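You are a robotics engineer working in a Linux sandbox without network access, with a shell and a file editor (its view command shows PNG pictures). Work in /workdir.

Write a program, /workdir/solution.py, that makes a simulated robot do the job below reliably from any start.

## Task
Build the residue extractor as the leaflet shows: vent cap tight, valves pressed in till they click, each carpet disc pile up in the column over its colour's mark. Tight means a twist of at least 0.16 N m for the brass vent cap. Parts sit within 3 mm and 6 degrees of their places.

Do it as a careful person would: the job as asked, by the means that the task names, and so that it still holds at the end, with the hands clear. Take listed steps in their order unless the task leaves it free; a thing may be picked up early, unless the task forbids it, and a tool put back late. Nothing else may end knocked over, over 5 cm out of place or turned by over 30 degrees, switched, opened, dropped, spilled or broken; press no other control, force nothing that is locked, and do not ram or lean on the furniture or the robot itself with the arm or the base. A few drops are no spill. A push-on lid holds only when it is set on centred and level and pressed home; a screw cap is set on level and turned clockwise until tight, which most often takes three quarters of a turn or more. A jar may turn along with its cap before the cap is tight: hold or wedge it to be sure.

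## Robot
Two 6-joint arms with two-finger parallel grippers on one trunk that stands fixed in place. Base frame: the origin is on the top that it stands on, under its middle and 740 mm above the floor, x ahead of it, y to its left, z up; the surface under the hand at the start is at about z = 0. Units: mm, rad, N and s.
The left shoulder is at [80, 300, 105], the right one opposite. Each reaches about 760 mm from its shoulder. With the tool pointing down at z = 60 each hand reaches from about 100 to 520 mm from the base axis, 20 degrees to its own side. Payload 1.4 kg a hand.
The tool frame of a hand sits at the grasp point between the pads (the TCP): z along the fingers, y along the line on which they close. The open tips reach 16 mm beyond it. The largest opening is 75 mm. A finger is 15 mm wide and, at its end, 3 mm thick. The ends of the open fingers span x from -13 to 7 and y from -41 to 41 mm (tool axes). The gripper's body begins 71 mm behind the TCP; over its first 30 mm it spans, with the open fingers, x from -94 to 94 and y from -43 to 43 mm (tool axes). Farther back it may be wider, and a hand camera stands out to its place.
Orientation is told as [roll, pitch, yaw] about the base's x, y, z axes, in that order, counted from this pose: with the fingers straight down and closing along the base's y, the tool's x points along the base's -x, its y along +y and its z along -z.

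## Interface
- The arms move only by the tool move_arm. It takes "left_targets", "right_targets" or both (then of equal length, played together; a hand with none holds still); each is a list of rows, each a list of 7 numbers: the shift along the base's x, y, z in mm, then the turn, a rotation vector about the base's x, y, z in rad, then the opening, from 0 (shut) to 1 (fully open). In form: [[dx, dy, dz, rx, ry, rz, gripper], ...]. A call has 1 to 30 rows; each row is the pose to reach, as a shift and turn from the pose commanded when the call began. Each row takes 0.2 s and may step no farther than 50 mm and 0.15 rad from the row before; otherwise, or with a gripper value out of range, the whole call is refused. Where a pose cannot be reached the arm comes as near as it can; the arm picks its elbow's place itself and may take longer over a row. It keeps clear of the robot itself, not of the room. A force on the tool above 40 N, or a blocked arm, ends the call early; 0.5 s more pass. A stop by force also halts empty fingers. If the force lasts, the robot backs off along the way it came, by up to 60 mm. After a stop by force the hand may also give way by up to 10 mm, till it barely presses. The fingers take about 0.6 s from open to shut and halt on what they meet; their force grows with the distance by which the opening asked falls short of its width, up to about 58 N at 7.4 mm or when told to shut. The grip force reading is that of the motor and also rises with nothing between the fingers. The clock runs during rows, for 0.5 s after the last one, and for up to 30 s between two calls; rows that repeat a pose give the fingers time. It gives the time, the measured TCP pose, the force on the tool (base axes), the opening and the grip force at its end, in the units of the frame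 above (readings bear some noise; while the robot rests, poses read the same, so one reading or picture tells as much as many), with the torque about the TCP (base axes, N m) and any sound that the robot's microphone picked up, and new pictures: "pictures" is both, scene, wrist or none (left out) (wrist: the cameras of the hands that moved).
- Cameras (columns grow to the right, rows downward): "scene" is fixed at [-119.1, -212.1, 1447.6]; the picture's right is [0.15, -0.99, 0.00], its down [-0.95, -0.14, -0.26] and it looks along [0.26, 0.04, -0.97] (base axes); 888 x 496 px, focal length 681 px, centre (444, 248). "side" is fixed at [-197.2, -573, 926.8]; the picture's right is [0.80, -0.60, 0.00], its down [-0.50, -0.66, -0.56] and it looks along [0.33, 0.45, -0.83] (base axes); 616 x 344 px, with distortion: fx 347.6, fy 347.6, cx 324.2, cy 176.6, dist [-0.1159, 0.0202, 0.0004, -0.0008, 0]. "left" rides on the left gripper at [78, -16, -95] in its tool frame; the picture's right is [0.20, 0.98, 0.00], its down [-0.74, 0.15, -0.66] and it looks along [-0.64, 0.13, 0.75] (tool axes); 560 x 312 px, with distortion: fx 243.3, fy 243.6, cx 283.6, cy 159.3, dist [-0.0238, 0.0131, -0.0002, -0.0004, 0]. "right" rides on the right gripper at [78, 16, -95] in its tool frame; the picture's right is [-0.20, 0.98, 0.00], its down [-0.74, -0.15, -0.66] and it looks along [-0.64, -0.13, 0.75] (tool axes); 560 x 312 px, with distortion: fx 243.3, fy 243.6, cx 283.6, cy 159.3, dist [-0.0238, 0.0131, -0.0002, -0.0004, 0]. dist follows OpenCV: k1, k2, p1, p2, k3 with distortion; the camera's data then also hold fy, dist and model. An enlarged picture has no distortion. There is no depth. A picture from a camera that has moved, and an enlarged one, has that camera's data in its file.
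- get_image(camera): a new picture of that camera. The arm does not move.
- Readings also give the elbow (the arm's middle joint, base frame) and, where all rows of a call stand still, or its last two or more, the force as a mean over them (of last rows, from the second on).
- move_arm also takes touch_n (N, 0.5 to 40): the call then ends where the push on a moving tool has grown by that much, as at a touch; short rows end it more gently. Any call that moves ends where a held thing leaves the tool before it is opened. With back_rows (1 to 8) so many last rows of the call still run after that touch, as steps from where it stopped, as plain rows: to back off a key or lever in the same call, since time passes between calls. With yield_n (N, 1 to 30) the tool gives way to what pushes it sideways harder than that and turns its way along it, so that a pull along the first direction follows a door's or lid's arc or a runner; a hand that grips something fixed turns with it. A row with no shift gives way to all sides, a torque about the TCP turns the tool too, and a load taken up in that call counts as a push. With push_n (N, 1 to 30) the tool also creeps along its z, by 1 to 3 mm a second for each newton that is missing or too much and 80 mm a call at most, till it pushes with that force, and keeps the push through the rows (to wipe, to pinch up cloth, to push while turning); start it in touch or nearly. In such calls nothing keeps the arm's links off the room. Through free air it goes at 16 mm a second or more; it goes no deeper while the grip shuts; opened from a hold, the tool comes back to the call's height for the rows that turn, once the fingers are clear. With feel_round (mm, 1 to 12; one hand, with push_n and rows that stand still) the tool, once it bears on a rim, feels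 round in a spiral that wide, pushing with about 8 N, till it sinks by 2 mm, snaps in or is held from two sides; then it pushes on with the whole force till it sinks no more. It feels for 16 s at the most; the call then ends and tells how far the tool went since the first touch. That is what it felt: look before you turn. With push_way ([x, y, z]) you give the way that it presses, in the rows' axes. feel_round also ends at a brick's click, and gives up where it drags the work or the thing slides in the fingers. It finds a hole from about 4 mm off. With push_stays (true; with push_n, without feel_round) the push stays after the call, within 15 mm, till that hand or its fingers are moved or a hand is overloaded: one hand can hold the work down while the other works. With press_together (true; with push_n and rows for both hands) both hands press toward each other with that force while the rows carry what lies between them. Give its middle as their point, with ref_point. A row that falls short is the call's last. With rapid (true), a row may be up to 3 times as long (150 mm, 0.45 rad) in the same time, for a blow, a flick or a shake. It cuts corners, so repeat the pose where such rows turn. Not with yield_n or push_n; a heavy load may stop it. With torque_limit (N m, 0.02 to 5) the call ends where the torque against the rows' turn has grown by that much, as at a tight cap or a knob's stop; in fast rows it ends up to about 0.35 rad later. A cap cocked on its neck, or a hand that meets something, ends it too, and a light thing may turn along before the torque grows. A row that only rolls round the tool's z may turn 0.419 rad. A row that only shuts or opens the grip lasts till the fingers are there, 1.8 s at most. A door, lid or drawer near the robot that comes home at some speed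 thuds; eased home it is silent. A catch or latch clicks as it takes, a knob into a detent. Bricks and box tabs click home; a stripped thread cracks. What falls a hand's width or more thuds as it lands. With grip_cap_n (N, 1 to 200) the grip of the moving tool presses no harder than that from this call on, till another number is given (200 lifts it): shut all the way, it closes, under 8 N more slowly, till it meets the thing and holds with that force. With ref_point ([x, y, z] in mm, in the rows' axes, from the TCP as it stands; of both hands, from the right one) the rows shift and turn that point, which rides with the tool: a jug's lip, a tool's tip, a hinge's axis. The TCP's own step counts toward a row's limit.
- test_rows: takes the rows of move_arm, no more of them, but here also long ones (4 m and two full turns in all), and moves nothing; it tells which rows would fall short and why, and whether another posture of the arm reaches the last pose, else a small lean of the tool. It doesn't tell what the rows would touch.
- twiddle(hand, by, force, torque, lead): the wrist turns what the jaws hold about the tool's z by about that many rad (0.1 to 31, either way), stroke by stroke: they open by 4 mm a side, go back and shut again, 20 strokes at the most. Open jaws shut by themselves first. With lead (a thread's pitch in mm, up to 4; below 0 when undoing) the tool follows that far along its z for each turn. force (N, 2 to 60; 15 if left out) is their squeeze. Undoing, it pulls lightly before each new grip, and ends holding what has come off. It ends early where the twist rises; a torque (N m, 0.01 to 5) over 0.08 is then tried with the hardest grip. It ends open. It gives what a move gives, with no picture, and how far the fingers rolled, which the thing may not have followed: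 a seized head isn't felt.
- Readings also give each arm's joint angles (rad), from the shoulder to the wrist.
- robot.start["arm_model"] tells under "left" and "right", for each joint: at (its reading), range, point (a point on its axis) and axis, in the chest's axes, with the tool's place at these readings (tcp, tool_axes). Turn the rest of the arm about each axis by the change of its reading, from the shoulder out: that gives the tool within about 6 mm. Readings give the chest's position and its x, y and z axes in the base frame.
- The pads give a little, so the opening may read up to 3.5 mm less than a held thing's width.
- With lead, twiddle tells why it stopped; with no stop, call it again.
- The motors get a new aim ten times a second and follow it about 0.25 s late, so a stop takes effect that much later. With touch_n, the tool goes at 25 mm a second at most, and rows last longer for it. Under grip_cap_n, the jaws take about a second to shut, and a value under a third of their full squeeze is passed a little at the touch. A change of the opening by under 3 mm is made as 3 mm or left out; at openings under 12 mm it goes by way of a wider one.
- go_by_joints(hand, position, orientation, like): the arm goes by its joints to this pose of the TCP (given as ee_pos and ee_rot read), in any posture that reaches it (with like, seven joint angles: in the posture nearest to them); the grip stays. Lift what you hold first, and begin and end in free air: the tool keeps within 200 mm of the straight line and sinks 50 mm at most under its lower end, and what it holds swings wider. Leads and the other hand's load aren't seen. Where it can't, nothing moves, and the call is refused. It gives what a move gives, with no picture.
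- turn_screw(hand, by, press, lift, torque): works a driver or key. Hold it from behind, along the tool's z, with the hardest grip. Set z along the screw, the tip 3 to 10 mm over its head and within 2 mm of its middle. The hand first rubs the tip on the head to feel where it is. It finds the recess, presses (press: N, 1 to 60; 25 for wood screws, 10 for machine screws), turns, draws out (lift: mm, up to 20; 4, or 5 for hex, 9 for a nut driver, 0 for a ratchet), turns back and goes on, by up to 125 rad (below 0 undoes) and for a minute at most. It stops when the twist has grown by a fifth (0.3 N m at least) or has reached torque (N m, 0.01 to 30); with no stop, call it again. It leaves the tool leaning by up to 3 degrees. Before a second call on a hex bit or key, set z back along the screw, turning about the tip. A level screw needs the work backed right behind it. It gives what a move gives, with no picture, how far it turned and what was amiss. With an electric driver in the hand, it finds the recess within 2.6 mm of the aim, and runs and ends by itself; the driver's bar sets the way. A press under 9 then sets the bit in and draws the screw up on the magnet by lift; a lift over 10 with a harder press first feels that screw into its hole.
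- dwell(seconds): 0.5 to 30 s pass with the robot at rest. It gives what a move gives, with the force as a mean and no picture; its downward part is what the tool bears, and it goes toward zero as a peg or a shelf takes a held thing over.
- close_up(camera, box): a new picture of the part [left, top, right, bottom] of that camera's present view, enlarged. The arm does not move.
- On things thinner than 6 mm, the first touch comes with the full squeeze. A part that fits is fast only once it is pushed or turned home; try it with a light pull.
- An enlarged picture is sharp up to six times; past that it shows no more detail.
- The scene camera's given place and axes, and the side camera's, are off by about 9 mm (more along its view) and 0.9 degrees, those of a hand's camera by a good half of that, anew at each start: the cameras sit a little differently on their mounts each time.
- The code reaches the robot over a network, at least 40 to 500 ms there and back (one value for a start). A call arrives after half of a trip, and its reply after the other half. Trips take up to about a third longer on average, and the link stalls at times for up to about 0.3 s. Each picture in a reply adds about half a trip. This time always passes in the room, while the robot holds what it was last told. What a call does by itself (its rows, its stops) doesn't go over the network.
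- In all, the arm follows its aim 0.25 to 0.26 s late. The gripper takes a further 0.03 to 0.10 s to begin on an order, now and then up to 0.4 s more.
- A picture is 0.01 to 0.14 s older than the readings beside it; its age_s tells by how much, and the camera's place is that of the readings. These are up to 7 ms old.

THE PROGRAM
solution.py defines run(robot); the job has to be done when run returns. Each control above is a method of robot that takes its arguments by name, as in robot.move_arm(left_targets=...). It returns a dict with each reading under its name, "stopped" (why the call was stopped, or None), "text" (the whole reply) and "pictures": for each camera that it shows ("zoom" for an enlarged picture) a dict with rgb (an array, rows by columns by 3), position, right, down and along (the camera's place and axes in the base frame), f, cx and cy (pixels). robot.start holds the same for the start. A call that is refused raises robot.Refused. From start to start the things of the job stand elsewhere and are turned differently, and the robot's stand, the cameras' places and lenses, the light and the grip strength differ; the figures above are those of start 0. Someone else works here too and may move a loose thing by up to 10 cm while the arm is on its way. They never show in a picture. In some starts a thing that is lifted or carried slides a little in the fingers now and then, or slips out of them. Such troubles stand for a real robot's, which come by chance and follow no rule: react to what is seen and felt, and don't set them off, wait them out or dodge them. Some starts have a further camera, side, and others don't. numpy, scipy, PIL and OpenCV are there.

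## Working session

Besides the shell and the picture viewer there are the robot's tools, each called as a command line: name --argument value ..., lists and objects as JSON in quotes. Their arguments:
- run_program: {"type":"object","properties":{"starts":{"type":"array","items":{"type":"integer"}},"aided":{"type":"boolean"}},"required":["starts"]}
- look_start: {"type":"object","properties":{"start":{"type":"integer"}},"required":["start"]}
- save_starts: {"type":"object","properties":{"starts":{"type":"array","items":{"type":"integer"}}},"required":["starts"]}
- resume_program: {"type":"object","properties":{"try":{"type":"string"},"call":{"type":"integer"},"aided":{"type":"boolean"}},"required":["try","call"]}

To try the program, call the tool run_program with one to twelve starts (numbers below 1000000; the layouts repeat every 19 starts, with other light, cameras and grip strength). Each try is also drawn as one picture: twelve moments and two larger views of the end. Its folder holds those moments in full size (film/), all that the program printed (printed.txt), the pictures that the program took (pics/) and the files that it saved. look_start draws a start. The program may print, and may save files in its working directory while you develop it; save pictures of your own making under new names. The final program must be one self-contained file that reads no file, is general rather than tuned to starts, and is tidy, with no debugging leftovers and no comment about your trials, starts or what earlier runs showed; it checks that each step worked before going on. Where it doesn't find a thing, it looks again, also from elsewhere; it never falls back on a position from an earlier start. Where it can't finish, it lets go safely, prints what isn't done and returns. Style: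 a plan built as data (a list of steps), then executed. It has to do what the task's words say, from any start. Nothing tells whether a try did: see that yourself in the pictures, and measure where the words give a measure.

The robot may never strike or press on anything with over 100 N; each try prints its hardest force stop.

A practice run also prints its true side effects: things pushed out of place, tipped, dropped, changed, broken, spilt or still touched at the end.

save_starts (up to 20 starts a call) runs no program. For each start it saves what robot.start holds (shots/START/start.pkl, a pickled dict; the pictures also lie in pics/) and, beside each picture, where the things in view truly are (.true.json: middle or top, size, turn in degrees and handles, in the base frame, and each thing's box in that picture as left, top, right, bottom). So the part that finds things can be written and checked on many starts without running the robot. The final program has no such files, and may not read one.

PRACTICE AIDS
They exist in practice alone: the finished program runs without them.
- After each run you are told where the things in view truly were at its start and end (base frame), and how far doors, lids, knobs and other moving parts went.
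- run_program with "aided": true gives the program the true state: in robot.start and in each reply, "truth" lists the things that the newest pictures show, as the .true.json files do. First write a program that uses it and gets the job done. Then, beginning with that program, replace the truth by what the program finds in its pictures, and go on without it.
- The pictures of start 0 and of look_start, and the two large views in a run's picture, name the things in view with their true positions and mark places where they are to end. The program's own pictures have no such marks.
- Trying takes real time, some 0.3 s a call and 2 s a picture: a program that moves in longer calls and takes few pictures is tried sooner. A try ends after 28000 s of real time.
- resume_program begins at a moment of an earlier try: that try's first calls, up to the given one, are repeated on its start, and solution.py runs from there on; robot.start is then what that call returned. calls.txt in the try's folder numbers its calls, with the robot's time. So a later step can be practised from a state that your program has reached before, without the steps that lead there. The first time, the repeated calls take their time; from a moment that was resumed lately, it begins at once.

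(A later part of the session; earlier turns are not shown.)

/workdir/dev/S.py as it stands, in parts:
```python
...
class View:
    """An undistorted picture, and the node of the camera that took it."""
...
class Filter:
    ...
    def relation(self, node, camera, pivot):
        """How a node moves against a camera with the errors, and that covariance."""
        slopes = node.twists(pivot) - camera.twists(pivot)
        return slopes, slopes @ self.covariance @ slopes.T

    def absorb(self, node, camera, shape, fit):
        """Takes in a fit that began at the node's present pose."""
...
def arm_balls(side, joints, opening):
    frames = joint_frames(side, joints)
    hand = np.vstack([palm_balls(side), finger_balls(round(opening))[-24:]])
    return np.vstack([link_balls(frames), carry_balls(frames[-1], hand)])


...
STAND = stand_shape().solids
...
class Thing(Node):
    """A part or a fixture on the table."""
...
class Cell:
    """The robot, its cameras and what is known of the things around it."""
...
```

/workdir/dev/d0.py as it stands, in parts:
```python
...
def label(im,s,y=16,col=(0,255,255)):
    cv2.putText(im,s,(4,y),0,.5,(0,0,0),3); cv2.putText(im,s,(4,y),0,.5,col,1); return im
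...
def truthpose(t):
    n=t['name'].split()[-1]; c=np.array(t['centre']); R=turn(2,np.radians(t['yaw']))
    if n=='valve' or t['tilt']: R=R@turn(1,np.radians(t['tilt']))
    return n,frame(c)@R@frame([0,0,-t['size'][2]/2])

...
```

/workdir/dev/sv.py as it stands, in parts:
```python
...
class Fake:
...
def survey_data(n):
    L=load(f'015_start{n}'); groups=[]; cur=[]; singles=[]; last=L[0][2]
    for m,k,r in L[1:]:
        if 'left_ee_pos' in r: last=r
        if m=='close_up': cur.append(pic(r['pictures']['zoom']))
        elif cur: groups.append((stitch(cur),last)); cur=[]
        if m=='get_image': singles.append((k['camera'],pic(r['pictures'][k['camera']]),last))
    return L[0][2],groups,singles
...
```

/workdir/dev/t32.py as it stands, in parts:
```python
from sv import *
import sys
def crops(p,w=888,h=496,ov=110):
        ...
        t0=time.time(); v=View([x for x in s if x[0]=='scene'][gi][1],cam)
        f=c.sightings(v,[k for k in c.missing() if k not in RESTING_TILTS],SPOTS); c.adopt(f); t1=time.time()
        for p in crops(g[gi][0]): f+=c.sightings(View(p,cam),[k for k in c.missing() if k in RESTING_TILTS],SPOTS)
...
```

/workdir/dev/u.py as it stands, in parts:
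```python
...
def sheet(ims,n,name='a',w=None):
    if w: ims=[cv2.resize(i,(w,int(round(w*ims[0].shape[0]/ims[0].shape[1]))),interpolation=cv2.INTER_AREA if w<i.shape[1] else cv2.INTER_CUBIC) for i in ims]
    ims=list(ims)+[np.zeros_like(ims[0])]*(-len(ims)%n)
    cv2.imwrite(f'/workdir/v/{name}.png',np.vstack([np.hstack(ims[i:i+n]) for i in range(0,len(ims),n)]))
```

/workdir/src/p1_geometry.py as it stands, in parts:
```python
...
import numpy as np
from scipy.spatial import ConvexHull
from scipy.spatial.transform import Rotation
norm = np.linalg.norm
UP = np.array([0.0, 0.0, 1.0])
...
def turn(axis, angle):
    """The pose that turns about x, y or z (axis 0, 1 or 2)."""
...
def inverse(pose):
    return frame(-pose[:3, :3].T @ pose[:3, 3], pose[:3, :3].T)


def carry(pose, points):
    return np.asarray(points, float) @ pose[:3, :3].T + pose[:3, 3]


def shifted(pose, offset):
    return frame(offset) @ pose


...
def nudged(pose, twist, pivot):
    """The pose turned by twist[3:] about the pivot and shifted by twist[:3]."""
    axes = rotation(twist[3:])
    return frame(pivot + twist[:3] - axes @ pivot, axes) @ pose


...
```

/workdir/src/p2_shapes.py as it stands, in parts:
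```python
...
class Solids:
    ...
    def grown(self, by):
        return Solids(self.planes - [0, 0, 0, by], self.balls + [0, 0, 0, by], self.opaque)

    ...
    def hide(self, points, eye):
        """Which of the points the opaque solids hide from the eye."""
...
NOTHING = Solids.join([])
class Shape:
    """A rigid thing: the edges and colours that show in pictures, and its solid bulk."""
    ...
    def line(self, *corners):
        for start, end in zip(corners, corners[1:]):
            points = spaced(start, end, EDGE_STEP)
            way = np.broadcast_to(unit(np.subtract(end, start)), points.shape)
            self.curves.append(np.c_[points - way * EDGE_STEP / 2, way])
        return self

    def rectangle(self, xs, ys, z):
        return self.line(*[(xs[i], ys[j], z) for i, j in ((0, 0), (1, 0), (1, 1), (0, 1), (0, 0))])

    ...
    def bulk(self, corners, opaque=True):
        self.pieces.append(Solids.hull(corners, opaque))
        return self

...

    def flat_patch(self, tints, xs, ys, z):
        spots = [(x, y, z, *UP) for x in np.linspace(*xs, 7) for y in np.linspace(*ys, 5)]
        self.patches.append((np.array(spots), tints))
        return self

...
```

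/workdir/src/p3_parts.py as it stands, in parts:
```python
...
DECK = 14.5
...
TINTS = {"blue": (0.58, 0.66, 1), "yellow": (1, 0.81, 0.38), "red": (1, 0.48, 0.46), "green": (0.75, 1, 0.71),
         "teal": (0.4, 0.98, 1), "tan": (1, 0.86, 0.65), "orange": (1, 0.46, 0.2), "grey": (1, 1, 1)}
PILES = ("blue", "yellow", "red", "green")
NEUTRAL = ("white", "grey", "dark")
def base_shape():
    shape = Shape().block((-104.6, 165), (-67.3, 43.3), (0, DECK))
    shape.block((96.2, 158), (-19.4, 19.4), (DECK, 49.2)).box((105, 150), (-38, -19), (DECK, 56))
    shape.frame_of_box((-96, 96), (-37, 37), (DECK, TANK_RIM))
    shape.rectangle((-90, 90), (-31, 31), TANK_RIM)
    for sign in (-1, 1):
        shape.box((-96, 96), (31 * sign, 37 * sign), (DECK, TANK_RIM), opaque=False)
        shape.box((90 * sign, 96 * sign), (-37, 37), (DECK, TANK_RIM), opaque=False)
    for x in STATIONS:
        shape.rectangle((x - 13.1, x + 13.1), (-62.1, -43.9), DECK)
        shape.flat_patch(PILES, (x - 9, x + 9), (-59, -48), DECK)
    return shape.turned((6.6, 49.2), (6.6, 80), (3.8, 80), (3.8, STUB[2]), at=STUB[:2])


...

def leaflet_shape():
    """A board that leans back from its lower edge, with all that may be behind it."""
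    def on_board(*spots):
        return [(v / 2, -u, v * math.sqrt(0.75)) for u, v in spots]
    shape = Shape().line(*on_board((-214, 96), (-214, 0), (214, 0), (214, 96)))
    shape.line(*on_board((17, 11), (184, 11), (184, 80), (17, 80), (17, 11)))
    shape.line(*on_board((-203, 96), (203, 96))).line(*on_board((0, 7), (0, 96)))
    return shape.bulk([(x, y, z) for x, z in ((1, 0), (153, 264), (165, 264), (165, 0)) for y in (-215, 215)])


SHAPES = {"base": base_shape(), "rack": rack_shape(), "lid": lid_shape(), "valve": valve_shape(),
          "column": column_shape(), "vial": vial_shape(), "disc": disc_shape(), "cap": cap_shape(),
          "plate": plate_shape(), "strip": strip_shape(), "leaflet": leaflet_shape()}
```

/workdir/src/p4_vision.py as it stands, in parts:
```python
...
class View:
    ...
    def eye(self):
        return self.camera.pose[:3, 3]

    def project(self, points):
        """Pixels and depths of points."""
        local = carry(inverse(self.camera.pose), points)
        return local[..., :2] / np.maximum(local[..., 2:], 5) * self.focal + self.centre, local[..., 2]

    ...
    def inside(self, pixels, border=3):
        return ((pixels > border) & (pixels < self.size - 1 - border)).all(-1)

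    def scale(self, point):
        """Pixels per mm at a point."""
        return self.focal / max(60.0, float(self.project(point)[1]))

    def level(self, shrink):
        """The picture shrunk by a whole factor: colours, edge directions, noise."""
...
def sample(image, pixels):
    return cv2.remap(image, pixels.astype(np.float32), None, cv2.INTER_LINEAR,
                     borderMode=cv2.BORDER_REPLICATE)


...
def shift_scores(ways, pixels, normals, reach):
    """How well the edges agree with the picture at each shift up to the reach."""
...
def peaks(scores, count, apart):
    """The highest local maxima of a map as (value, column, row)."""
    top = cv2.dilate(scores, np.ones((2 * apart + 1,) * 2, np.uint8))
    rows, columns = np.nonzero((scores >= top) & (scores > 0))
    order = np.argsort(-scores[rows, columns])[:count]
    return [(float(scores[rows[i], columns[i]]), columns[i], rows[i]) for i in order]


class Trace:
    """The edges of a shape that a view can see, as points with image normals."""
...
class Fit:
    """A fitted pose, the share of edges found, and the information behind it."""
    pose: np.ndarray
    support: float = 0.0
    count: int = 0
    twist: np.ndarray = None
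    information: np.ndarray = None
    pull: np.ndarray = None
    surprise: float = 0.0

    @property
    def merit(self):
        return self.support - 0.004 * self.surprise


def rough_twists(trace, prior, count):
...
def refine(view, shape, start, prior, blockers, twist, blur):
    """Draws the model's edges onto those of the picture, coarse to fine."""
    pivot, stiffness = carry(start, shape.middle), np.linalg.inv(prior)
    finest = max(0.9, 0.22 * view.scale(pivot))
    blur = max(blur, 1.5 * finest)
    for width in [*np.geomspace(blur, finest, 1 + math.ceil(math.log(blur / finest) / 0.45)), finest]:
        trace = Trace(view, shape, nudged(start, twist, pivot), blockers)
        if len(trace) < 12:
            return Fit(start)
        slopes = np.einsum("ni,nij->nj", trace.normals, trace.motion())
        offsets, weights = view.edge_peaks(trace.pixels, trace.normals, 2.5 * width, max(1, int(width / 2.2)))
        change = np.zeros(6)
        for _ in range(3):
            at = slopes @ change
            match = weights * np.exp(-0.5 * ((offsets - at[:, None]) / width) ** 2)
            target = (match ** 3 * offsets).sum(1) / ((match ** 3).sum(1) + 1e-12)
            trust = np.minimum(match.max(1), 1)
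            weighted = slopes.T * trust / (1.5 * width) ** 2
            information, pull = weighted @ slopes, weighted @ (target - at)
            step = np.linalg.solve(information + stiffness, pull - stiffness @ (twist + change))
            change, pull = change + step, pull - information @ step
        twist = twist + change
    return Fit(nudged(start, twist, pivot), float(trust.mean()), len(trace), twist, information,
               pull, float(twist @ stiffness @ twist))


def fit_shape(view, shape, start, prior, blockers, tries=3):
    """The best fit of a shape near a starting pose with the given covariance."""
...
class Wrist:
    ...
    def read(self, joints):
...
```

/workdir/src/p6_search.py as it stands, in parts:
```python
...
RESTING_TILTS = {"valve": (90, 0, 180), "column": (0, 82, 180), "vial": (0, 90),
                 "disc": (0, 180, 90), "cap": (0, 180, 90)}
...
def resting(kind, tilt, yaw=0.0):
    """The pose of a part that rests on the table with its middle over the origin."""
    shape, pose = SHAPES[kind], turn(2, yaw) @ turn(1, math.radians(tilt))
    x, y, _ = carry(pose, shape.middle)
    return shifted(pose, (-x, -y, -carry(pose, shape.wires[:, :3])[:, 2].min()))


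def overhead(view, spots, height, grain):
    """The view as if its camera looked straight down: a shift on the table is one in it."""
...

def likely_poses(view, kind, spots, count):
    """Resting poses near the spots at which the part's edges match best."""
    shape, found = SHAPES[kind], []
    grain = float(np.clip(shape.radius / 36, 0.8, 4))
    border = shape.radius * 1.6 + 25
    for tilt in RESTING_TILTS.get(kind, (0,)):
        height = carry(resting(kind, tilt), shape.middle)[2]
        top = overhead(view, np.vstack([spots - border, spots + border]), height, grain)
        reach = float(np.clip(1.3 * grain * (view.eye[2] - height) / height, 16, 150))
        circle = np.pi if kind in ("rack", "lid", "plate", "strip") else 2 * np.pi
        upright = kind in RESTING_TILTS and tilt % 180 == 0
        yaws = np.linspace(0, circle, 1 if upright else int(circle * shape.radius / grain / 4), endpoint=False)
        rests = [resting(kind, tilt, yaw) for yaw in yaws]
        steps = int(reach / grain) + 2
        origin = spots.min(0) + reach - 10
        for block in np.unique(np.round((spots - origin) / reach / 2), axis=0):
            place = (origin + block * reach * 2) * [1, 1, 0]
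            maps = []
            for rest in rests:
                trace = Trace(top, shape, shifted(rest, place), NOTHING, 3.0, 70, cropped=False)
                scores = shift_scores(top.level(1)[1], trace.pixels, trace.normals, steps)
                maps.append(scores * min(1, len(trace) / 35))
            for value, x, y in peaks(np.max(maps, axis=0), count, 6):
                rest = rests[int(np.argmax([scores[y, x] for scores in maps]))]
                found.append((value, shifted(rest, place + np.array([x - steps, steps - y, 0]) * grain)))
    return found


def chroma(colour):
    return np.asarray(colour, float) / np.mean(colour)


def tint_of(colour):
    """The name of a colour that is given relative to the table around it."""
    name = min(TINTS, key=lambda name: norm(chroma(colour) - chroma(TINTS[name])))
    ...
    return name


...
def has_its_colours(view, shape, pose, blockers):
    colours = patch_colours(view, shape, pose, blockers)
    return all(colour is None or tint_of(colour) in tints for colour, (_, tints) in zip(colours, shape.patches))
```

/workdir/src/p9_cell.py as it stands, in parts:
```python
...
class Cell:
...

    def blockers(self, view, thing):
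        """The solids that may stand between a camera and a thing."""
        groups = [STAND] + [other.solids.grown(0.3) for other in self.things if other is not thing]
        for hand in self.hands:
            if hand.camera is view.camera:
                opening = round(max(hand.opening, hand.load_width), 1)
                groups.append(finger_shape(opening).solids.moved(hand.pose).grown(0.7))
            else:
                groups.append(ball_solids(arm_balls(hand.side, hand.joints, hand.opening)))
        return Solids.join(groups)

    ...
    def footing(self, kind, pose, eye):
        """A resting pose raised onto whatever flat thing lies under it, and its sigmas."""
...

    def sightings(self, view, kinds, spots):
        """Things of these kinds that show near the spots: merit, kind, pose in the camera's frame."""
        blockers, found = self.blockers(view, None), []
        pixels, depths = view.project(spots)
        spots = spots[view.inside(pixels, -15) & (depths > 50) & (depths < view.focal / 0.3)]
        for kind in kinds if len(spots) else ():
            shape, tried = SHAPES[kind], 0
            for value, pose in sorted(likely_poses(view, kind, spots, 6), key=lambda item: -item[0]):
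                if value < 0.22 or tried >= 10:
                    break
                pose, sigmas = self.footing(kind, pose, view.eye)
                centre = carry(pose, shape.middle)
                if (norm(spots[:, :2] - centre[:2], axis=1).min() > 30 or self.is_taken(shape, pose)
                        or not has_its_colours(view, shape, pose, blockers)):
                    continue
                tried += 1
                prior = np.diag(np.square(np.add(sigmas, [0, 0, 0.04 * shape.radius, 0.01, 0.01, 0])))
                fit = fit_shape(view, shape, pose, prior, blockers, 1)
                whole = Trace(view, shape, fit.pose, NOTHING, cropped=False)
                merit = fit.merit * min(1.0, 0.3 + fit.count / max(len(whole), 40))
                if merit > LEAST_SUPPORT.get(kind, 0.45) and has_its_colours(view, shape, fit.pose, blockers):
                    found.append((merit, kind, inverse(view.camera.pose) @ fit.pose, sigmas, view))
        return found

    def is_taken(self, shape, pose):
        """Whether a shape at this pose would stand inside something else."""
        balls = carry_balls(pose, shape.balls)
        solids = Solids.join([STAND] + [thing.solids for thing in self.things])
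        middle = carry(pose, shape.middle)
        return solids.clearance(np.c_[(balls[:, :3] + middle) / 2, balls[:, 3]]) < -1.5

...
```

View /workdir/v/a.png

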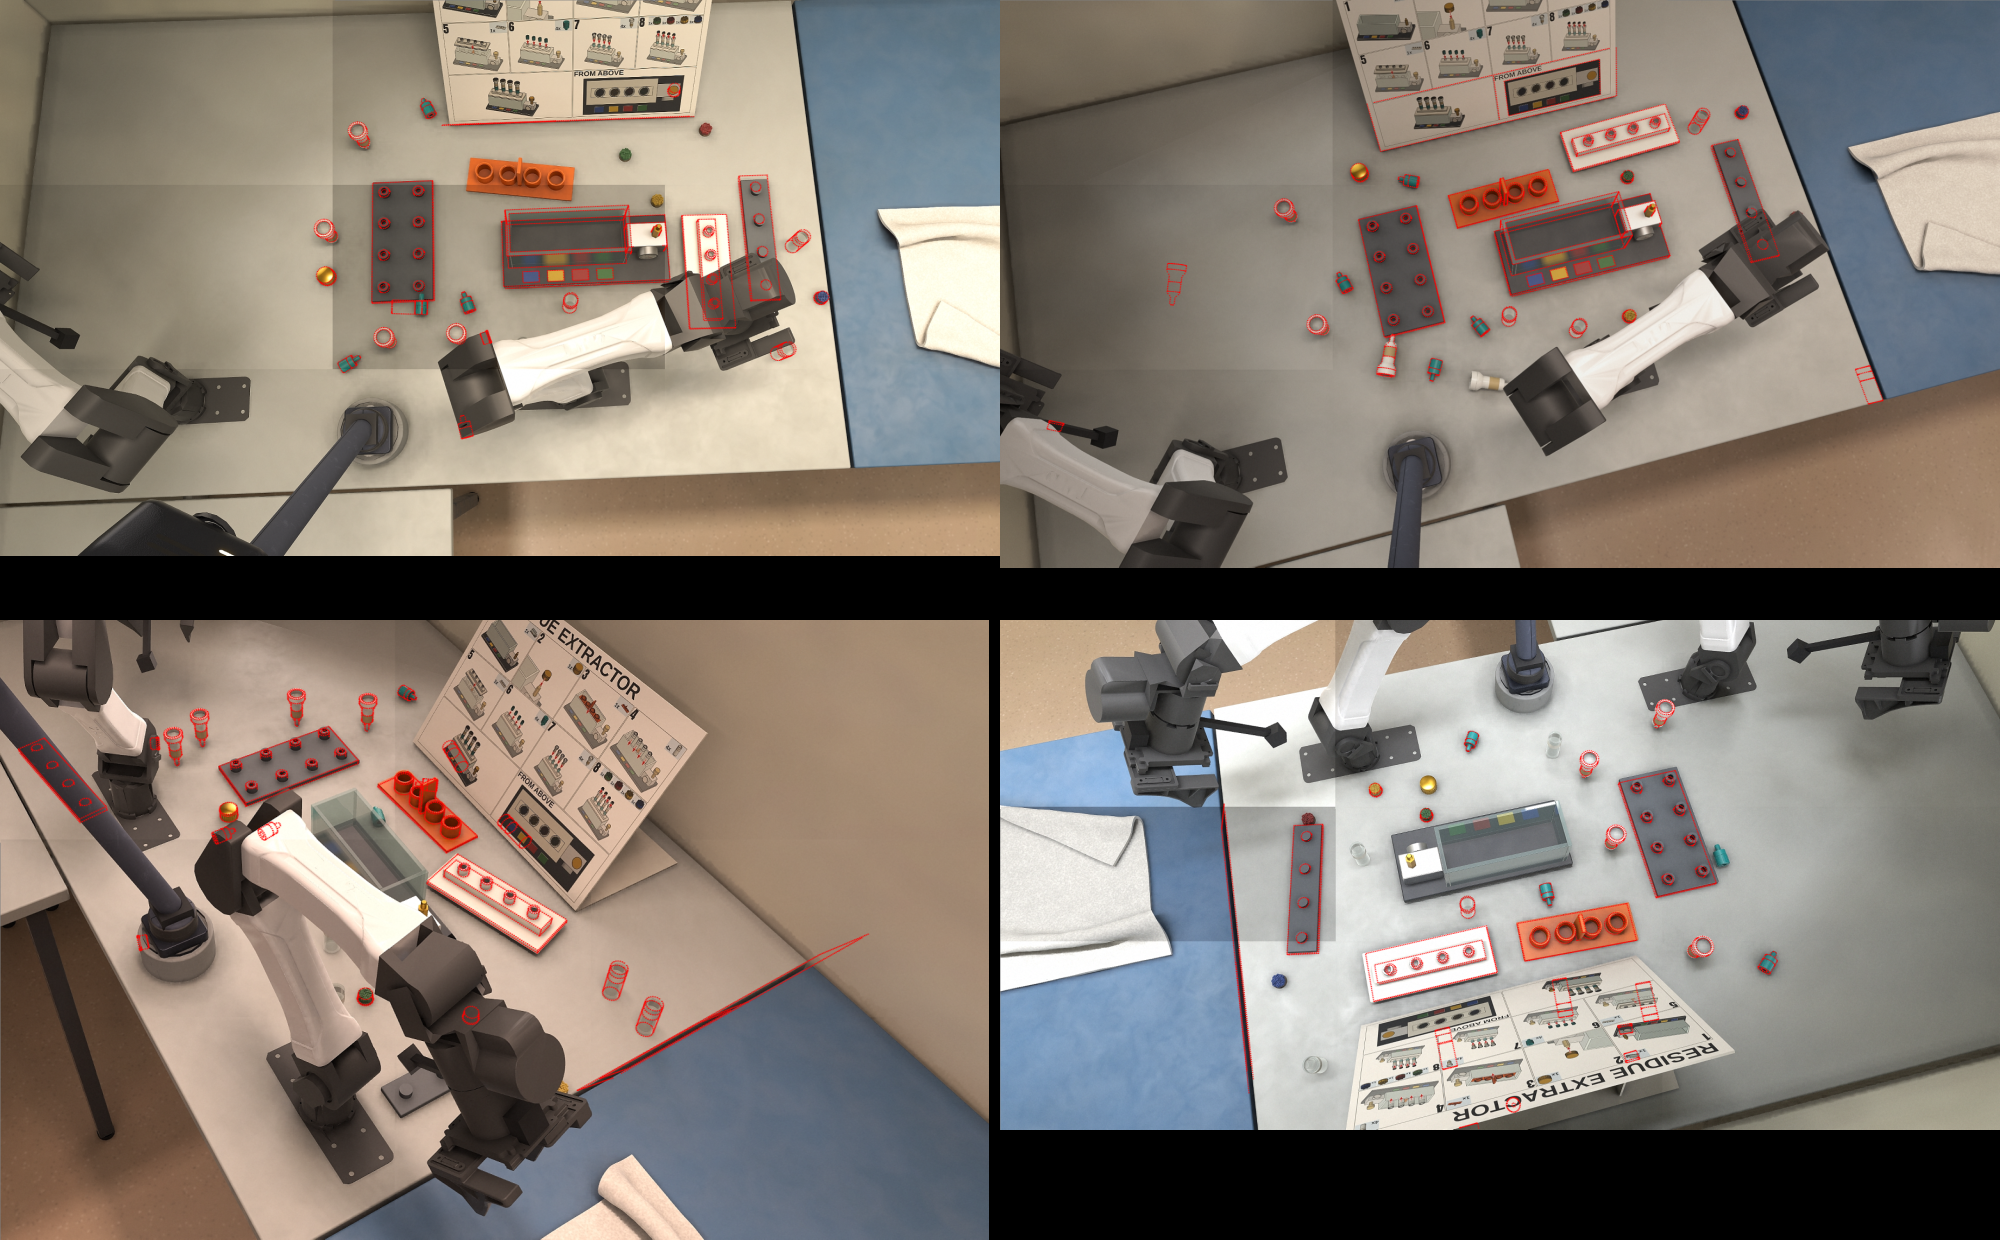

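```bash
cd /workdir; python - <<'E'
s=open('src/p4_vision.py').read()
s=s.replace('''    surprise: float = 0.0

    @property
    def merit(self):
        return self.support - 0.004 * self.surprise
''','''    surprise: float = 0.0
    weakest: float = 0.0

    @property
    def merit(self):
        return (2 * self.support + self.weakest) / 3 - 0.004 * self.surprise
''')
s=s.replace('''    """A fitted pose, the share of edges found, and the information behind it."""''','''    """A fitted pose, the information behind it, and the share of its edges that
    were found: of all (support), and of those in the least found direction (weakest)."""''')
s=s.replace('''    return Fit(nudged(start, twist, pivot), float(trust.mean()), len(trace), twist, information,
               pull, float(twist @ stiffness @ twist))''','''    shares = eigh(trace.normals.T * trust @ trace.normals, trace.normals.T @ trace.normals + np.eye(2))[0]
    return Fit(nudged(start, twist, pivot), float(trust.mean()), len(trace), twist, information,
               pull, float(twist @ stiffness @ twist), float(shares[0]))''')
open('src/p4_vision.py','w').write(s)
s=open('src/p1_geometry.py').read()
s=s.replace("from scipy.spatial import","from scipy.linalg import eigh\nfrom scipy.spatial import")
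open('src/p1_geometry.py','w').write(s)

s=open('src/p2_shapes.py').read()
s=s.replace('''    def flat_patch(self, tints, xs, ys, z):
        spots = [(x, y, z, *UP) for x in np.linspace(*xs, 7) for y in np.linspace(*ys, 5)]
        self.patches.append((np.array(spots), tints))
''','''    def flat_patch(self, tints, xs, ys, z, plane=np.eye(4)):
        points = carry(plane, [(x, y, z) for x in np.linspace(*xs, 7) for y in np.linspace(*ys, 5)])
        self.patches.append((np.c_[points, np.tile(plane[:3, 2], (len(points), 1))], tints))
''')
open('src/p2_shapes.py','w').write(s)

s=open('src/p3_parts.py').read()
s=s.replace('''        shape.flat_patch(PILES, (x - 9, x + 9), (-59, -48), DECK)
''','''        shape.flat_patch(tuple(TINTS) + NEUTRAL, (x - 9, x + 9), (-59, -48), DECK)
    shape.flat_patch(("dark", "grey"), (85, 160), (-64, -46), DECK)
''')
a=s.index("def leaflet_shape"); b=s.index("SHAPES =")
s=s[:a]+'''def leaflet_shape():
    """A board that leans back from its lower edge, with all that may be behind it."""
    board, shape = turn(1, -np.pi / 3), Shape()
    for corners in ([(300, 214), (0, 214), (0, -214), (300, -214)], [(96, 203), (96, -203)], [(7, 0), (272, 0)],
                    [(184, 203), (184, -203)], [(11, -17), (11, -184), (80, -184), (80, -17), (11, -17)]):
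        shape.line(*carry(board, [(v, u, 0) for v, u in corners]))
    shape.flat_patch(("white", "grey", "tan"), (15, 85), (150, 195), 0, board)
    shape.flat_patch(("dark",), (14, 34), (-178, -150), 0, board)
    return shape.bulk([(x, y, z) for x, z in ((1, 0), (153, 264), (165, 264), (165, 0)) for y in (-215, 215)])


'''+s[b:]
open('src/p3_parts.py','w').write(s)

s=open('src/p6_search.py').read()
a=s.index("def likely_poses"); b=s.index("def chroma")
s=s[:a]+'''def busy_spots(view, spots, kind):
    """Those of the spots near which the picture has edges and, if the part has them, colours."""
    image, ways, _ = view.level(2)
    sign = norm(ways, axis=2) > 0.5
    if kind in COLOURFUL:
        balanced = image / view.camera.white + 1
        sign &= np.ptp(balanced, axis=2) > 0.17 * balanced.max(2)
    size = 2 * int(8 * view.scale(spots.mean(0))) + 1
    share = cv2.blur(sign.astype(np.float32), (size, size))
    return spots[sample(share, view.project(spots + UP * 10)[0][None] / 2)[0] > 0.02]


def likely_poses(view, kind, spots):
    """Resting poses near the spots, those first at which the part's edges match best."""
    shape, found = SHAPES[kind], []
    grain, border = float(np.clip(shape.radius / 28, 0.9, 4)), shape.radius * 1.6 + 25
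    for tilt in RESTING_TILTS.get(kind, (0,)):
        height = carry(resting(kind, tilt), shape.middle)[2]
        top = overhead(view, np.vstack([spots - border, spots + border]), height, grain)
        reach = float(np.clip(1.3 * grain * (view.eye[2] - height) / height, 20, 40 * grain))
        circle = np.pi if kind in ("rack", "lid", "plate", "strip") else 2 * np.pi
        upright = kind in RESTING_TILTS and tilt % 180 == 0
        yaws = np.linspace(0, circle, 1 if upright else int(circle * shape.radius / grain / 4), endpoint=False)
        rests = [resting(kind, tilt, yaw) for yaw in yaws if kind != "leaflet" or math.cos(yaw) > 0.2]
        blocks = (spots - spots.min(0)) // (2 * reach)
        for block in np.unique(blocks, axis=0):
            near = spots[(blocks == block).all(1)]
            place, steps = (near.min(0) + near.max(0)) / 2, int((np.ptp(near, axis=0).max() / 2 + 14) / grain)
            maps = []
            for rest in rests:
                trace = Trace(top, shape, shifted(rest, place), NOTHING, 3.0, 50, cropped=False)
                scores = shift_scores(top.level(1)[1], trace.pixels, trace.normals, steps)
                maps.append(scores * min(1, len(trace) / 25))
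            for value, x, y in peaks(np.max(maps, axis=0), 3, 6):
                rest = rests[int(np.argmax([scores[y, x] for scores in maps]))]
                found.append((value, shifted(rest, place + np.array([x - steps, steps - y, 0]) * grain)))
    return [pose for value, pose in sorted(found, key=lambda item: -item[0]) if value > 0.2]


'''+s[b:]
s=s.replace('''SPOTS =''','''COLOURFUL = ("valve", "disc", "cap")
SPOTS =''',1)
s=s.replace('''    return all(colour is None or tint_of(colour) in tints for colour, (_, tints) in zip(colours, shape.patches))
''','''    right = [tint_of(colour) in tints for colour, (_, tints) in zip(colours, shape.patches) if colour is not None]
    return any(right) and all(right)
''')
open('src/p6_search.py','w').write(s)

s=open('src/p9_cell.py').read()
a=s.index("    def sightings"); b=s.index("    def is_taken")
s=s[:a]+'''    def sightings(self, view, kinds, spots):
        """What shows of these kinds of things near the spots."""
        blockers, found = self.blockers(view, None, 15.0), []
        pixels, depths = view.project(spots)
        spots = spots[view.inside(pixels, -15) & (depths > 50) & (depths < view.focal / 0.3)]
        for kind in kinds if len(spots) else ():
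            shape, tried = SHAPES[kind], 0
            near = spots[~blockers.hide(spots + UP * 24, view.eye)] if kind in RESTING_TILTS else spots
            near = busy_spots(view, near, kind) if kind in RESTING_TILTS and len(near) else near
            for pose in likely_poses(view, kind, near) if len(near) else ():
                pose, sigmas = self.footing(kind, pose, view.eye)
                if tried >= 12 or self.is_taken(shape, pose) or not has_its_colours(view, shape, pose, blockers):
                    continue
                tried += 1
                prior = np.diag(np.square(np.add(sigmas, [0, 0, 0.04 * shape.radius, 0.01, 0.01, 0])))
                fit = fit_shape(view, shape, pose, prior, blockers, 1)
                whole = Trace(view, shape, fit.pose, NOTHING, cropped=False)
                merit = fit.merit * min(1.0, 0.3 + fit.count / max(len(whole), 40))
                if merit > 0.33 and has_its_colours(view, shape, fit.pose, blockers):
                    found.append((merit, kind, inverse(view.camera.pose) @ fit.pose, sigmas, view))
        return found

'''+s[b:]
s=s.replace('''    def blockers(self, view, thing):''','''    def blockers(self, view, thing, slack=0.0):''')
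s=s.replace('''groups = [STAND] + [other''','''groups = [STAND.grown(slack / 2)] + [other''')
s=s.replace('''arm_balls(hand.side, hand.joints, hand.opening)))
        return''','''arm_balls(hand.side, hand.joints, hand.opening)).grown(slack))
        return''')
open('src/p9_cell.py','w').write(s)
E
cd dev; python build.py; sed -i 's/^        f=c.sightings(v,\[k for k in c.missing() if k not in RESTING_TILTS\],SPOTS); c.adopt(f); t1=time.time()/        f=c.sightings(v,[k for k in c.missing() if k not in RESTING_TILTS],SPOTS); k0=len(c.things); c.adopt(f); t1=time.time(); say=d0.say; d0.say=lambda *a:0\n        for t in c.things[k0:]: t.put(t.pose,[20,20,.15,.002,.002,.05]) if 0 else 0; c.observe(v,t)/; s/^import sys/import sys,d0/' t32.py; python t32.py 1 2 3 4 5 > o1.txt & python t32.py 6 7 8 9 10 > o2.txt; wait; cat o1.txt o2.txt
```

```text
===== 1 [1.05 1.01 0.94]
0 10s 35s missing []
    base [0.68] rest []
    leaflet [0.78] rest []
    rack [0.59] rest []
    lid [0.63] rest []
    plate [0.39] rest [(0.33, 320, -43)]
    strip [0.7] rest [(0.45, 253, -120), (0.4, 319, 192), (0.38, 561, -281)]
    cap [0.62] rest []
    valve [0.66, 0.65, 0.61, 0.58] rest []
    column [0.68, 0.67, 0.66, 0.59] rest []
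    disc [0.72, 0.7, 0.61, 0.58] rest []
    vial [0.57, 0.54, 0.51, 0.49] rest [(0.42, 209, -381), (0.37, 395, -379), (0.36, 395, -378)]
1 0s 0s missing []
===== 2 [1.09 1.02 0.89]
0 9s 34s missing ['lid', 'valve', 'vial']
    base [0.62] rest []
    leaflet [0.81] rest []
    rack [0.58] rest []
    plate [0.58] rest []
    strip [0.44] rest []
    cap [0.71] rest [(0.44, 422, -321), (0.44, 421, -321)]
    valve [0.65, 0.65, 0.57] rest []
    column [0.8, 0.77, 0.74, 0.74] rest []
    disc [0.7, 0.68, 0.67, 0.65] rest []
    vial [0.63, 0.51] rest []
1 0s 16s missing ['valve']
    lid [0.71] rest []
    vial [0.63, 0.51, 0.62, 0.46] rest []
  BAD collecting vial [122.0, -234.0, 28.0] 0 (array([ 63., -76.,   0.]), 0)
  BAD teal flow valve [199.0, -72.0, 11.0] 96 (array([  1., -72.,  -1.]), 72)
===== 3 [1.1  1.02 0.88]
0 10s 32s missing []
    base [0.65] rest []
    leaflet [0.77] rest [(0.77, 585, -164), (0.68, 585, -164)]
    rack [0.71] rest []
    lid [0.72] rest []
    plate [0.53] rest [(0.53, 316, 142)]
    strip [0.55] rest []
    cap [0.72] rest [(0.42, 389, -133), (0.42, 389, -133), (0.42, 389, -133)]
    valve [0.64, 0.61, 0.56, 0.52] rest []
    column [0.77, 0.77, 0.75, 0.37] rest []
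    disc [0.78, 0.75, 0.74, 0.42] rest [(0.4, 188, -445), (0.4, 188, -446), (0.39, 188, -446)]
    vial [0.91, 0.77, 0.61, 0.59] rest [(0.49, 340, 162), (0.48, 442, -138), (0.47, 442, -138)]
1 0s 0s missing []
  BAD red carpet disc [147.0, -471.0, 7.0] 0 (array([ 9., 55.,  0.]), 1)
  BAD collecting vial [444.0, -122.0, 28.0] 0 (array([-322.,  -18.,    0.]), 2)
  BAD filter column [212.0, 118.0, 42.0] 0 (array([ 26., 154.,  -9.]), 1)
===== 4 [1.06 1.01 0.93]
0 10s 38s missing ['column', 'vial']
    base [0.59] rest []
    leaflet [0.78] rest [(0.78, 631, -255), (0.77, 630, -255)]
    rack [0.59] rest []
    lid [0.76] rest []
    plate [0.6] rest []
    strip [0.33] rest [(0.4, 328, -309)]
    cap [0.72] rest [(0.5, 424, -148), (0.49, 110, -136), (0.34, 392, -146)]
    valve [0.61, 0.57, 0.52, 0.5] rest []
    column [0.87, 0.76, 0.61] rest []
    disc [0.7, 0.64, 0.49, 0.38] rest [(0.33, 269, -697)]
    vial [0.63, 0.6, 0.53] rest []
1 0s 21s missing []
    column [0.87, 0.76, 0.61, 0.53] rest []
    vial [0.63, 0.6, 0.53, 0.56] rest []
  BAD filter column [93.0, -140.0, 11.0] 83 (array([-2., -2.,  0.]), 98)
  BAD red carpet disc [235.0, -702.0, 7.0] 0 (array([-13., 164.,   4.]), 91)
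  BAD filter column [176.0, 7.0, 11.0] 83 (array([-4.,  0., -4.]), 57)
  BAD teal flow valve [135.0, -57.0, 10.0] 90 (array([-4., -1., -0.]), 89)
===== 5 [1.1  1.01 0.89]
0 6s 31s missing []
    base [0.77] rest [(0.36, 546, -192), (0.35, 296, 245)]
    leaflet [0.72] rest [(0.72, 616, -44), (0.72, 616, -44)]
    rack [0.76] rest []
    lid [0.62] rest []
    plate [0.48] rest []
    strip [0.6] rest [(0.6, 321, -332), (0.59, 321, -332), (0.51, 308, -332)]
    cap [0.78] rest [(0.49, 264, 4), (0.45, 422, 129), (0.39, 418, 129)]
    valve [0.62, 0.61, 0.56, 0.5] rest []
    column [0.8, 0.8, 0.78, 0.77] rest [(0.34, 162, -89), (0.34, 162, -89)]
    disc [0.86, 0.83, 0.82, 0.79] rest [(0.5, 556, 88), (0.48, 420, 206), (0.45, 550, -168)]
    vial [0.63, 0.61, 0.54, 0.44] rest [(0.37, 225, -335), (0.36, 342, -330), (0.36, 254, -166)]
1 0s 0s missing []
===== 6 [1.05 1.01 0.94]
0 10s 31s missing ['disc']
    base [0.63] rest []
    leaflet [0.82] rest [(0.82, 583, -180), (0.81, 582, -180), (0.8, 581, -179)]
    rack [0.55] rest []
    lid [0.72] rest []
    plate [0.68] rest [(0.68, 236, 136), (0.35, 283, 120), (0.34, 283, 119)]
    strip [0.53] rest [(0.52, 303, -71)]
    cap [0.75] rest [(0.46, 451, 104), (0.36, 423, 101), (0.33, 423, -60)]
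    valve [0.67, 0.64, 0.58, 0.57] rest []
    column [0.88, 0.86, 0.85, 0.74] rest []
    disc [0.73, 0.71, 0.34] rest []
    vial [0.65, 0.65, 0.5, 0.48] rest [(0.47, 265, 154), (0.45, 265, 154), (0.45, 265, 154)]
1 0s 4s missing ['disc']
  BAD yellow carpet disc [179.0, -428.0, 7.0] 0 (array([87., 83.,  0.]), 5)
  BAD red carpet disc [156.0, -363.0, 7.0] 0 (array([110.,  18.,   0.]), 5)
===== 7 [1.12 0.99 0.89]
0 9s 30s missing ['base', 'valve', 'disc', 'vial']
    leaflet [0.78] rest []
    rack [0.63] rest []
    lid [0.63] rest []
    plate [0.56] rest []
    strip [0.41] rest []
    cap [0.73] rest []
    valve [0.57] rest []
    column [0.68, 0.68, 0.67, 0.67] rest []
    disc [0.33] rest []
    vial [0.57, 0.56] rest []
1 2s 19s missing ['base', 'valve', 'vial']
    valve [0.57, 0.5, 0.49] rest []
    disc [0.33, 0.54, 0.53, 0.35] rest []
    vial [0.57, 0.56, 0.53] rest []
  BAD filter column [466.0, 276.0, 34.0] 0 (array([13., 13.,  0.]), 1)
  BAD collecting vial [184.0, -95.0, 28.0] 0 (array([-55., -96.,   0.]), 0)
  BAD filter column [370.0, 344.0, 34.0] 0 (array([13., 18., -0.]), 1)
  BAD filter column [155.0, 352.0, 34.0] 0 (array([ 8., 20.,  0.]), 1)
  BAD red carpet disc [224.0, -366.0, 11.0] 33 (array([-7., -3., -0.]), 60)
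  BAD filter column [210.0, 374.0, 34.0] 0 (array([-47.,  -2.,   0.]), 1)
  BAD green carpet disc [180.0, -190.0, 7.0] 0 (array([ 98., -94.,  -1.]), 0)
  BAD teal flow valve [573.0, 314.0, 10.0] 90 (array([16., 13., -0.]), 0)
  BAD teal flow valve [149.0, 164.0, 10.0] 90 (array([ 4., 14., -0.]), 2)
===== 8 [1.   1.01 0.99]
0 10s 47s missing []
    base [0.55] rest []
    leaflet [0.71] rest [(0.71, 572, -152), (0.7, 572, -152)]
    rack [0.61] rest []
    lid [0.57] rest []
    plate [0.48] rest [(0.38, 259, -91)]
    strip [0.65] rest [(0.5, 301, 150), (0.38, 304, -164), (0.35, 304, -93)]
    cap [0.61] rest []
    valve [0.7, 0.55, 0.48, 0.46] rest []
    column [0.66, 0.64, 0.57, 0.57] rest [(0.39, 656, 49)]
    disc [0.64, 0.63, 0.61, 0.48] rest [(0.4, 182, -386)]
    vial [0.67, 0.66, 0.43, 0.4] rest []
1 0s 0s missing []
===== 9 [1.12 0.99 0.89]
0 11s 35s missing ['vial']
    base [0.59] rest []
    leaflet [0.8] rest [(0.79, 580, -124)]
    rack [0.59] rest []
    lid [0.72] rest []
    plate [0.61] rest [(0.33, 255, -132)]
    strip [0.54] rest [(0.54, 290, 127), (0.35, 298, 181)]
    cap [0.77] rest [(0.42, 398, 62), (0.41, 398, 62), (0.41, 398, 62)]
    valve [0.66, 0.65, 0.65, 0.6] rest []
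    column [0.74, 0.73, 0.71, 0.63] rest []
    disc [0.66, 0.63, 0.48, 0.41] rest []
    vial [0.63, 0.5, 0.46] rest []
1 0s 10s missing ['vial']
  BAD collecting vial [121.0, -482.0, 28.0] 0 (array([165., 148.,   1.]), 2)
  BAD blue carpet disc [388.0, -386.0, 10.0] 25 (array([-0., -2., -3.]), 25)
  BAD yellow carpet disc [329.0, -371.0, 11.0] 33 (array([-0., -4., -5.]), 33)
===== 10 [1.07 1.02 0.91]
0 9s 35s missing ['valve']
    base [0.69] rest []
    leaflet [0.77] rest [(0.77, 582, -201), (0.76, 582, -201), (0.67, 582, -201)]
    rack [0.68] rest []
    lid [0.58] rest []
    plate [0.48] rest []
    strip [0.59] rest []
    cap [0.74] rest [(0.35, 451, -215), (0.35, 451, -215)]
    valve [0.68, 0.62, 0.62] rest []
    column [0.76, 0.75, 0.75, 0.73] rest [(0.36, 147, -367), (0.36, 147, -367), (0.34, 436, -555)]
    disc [0.86, 0.78, 0.75, 0.75] rest []
    vial [0.62, 0.52, 0.37, 0.36] rest [(0.35, 241, -479)]
1 0s 5s missing ['valve']
  BAD collecting vial [84.0, -559.0, 28.0] 0 (array([109., 104.,   8.]), 4)
  BAD collecting vial [124.0, -131.0, 11.0] 90 (array([12., 29., 18.]), 89)
```

```bash
cd /workdir/dev; cat > t33.py <<'E'
from sv import *
ims=[]
for n in (1,3,5,8,6,7):
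    st,g,s=survey_data(n); c=Cell(Fake(st)); cam=c.lenses['scene'].camera
    for h in c.hands: h.read(g[0][1])
    v=View(g[0][0],cam)
    for t in st['truth']:
        k,p=truthpose(t); th=Thing(c.filter,k,p,[.4,.4,.3,.02,.02,.03]); c.things.append(th)
    for th in c.things:
        f=fit_shape(v,th.shape,th.pose,c.filter.relation(th,cam,th.centre)[1],c.blockers(v,th))
        if f.support>.45 and f.count>25: c.filter.absorb(th,cam,th.shape,f)
    row=[]
    for y0 in (300,-300):
        yy,xx=np.mgrid[0:130*2,0:260*2]/2.; P=np.dstack([125-yy,y0+130-xx,0*xx+2]); im=np.ascontiguousarray(sample(v.image,v.project(P)[0])[:,:,::-1])
        for x in range(0,125,10): cv2.line(im,(0,(125-x)*2),(10,(125-x)*2),(0,0,255))
        cv2.rectangle(im,(2*(130-100),2*(125-96)),(2*(130+100),2*(125-24)),(0,255,0),1)
        row.append(label(im,f'{n} eye {v.eye.round()}'))
    ims+=row
sheet(ims,3,'a')
E
python t33.py
```

```text
(no output)
```

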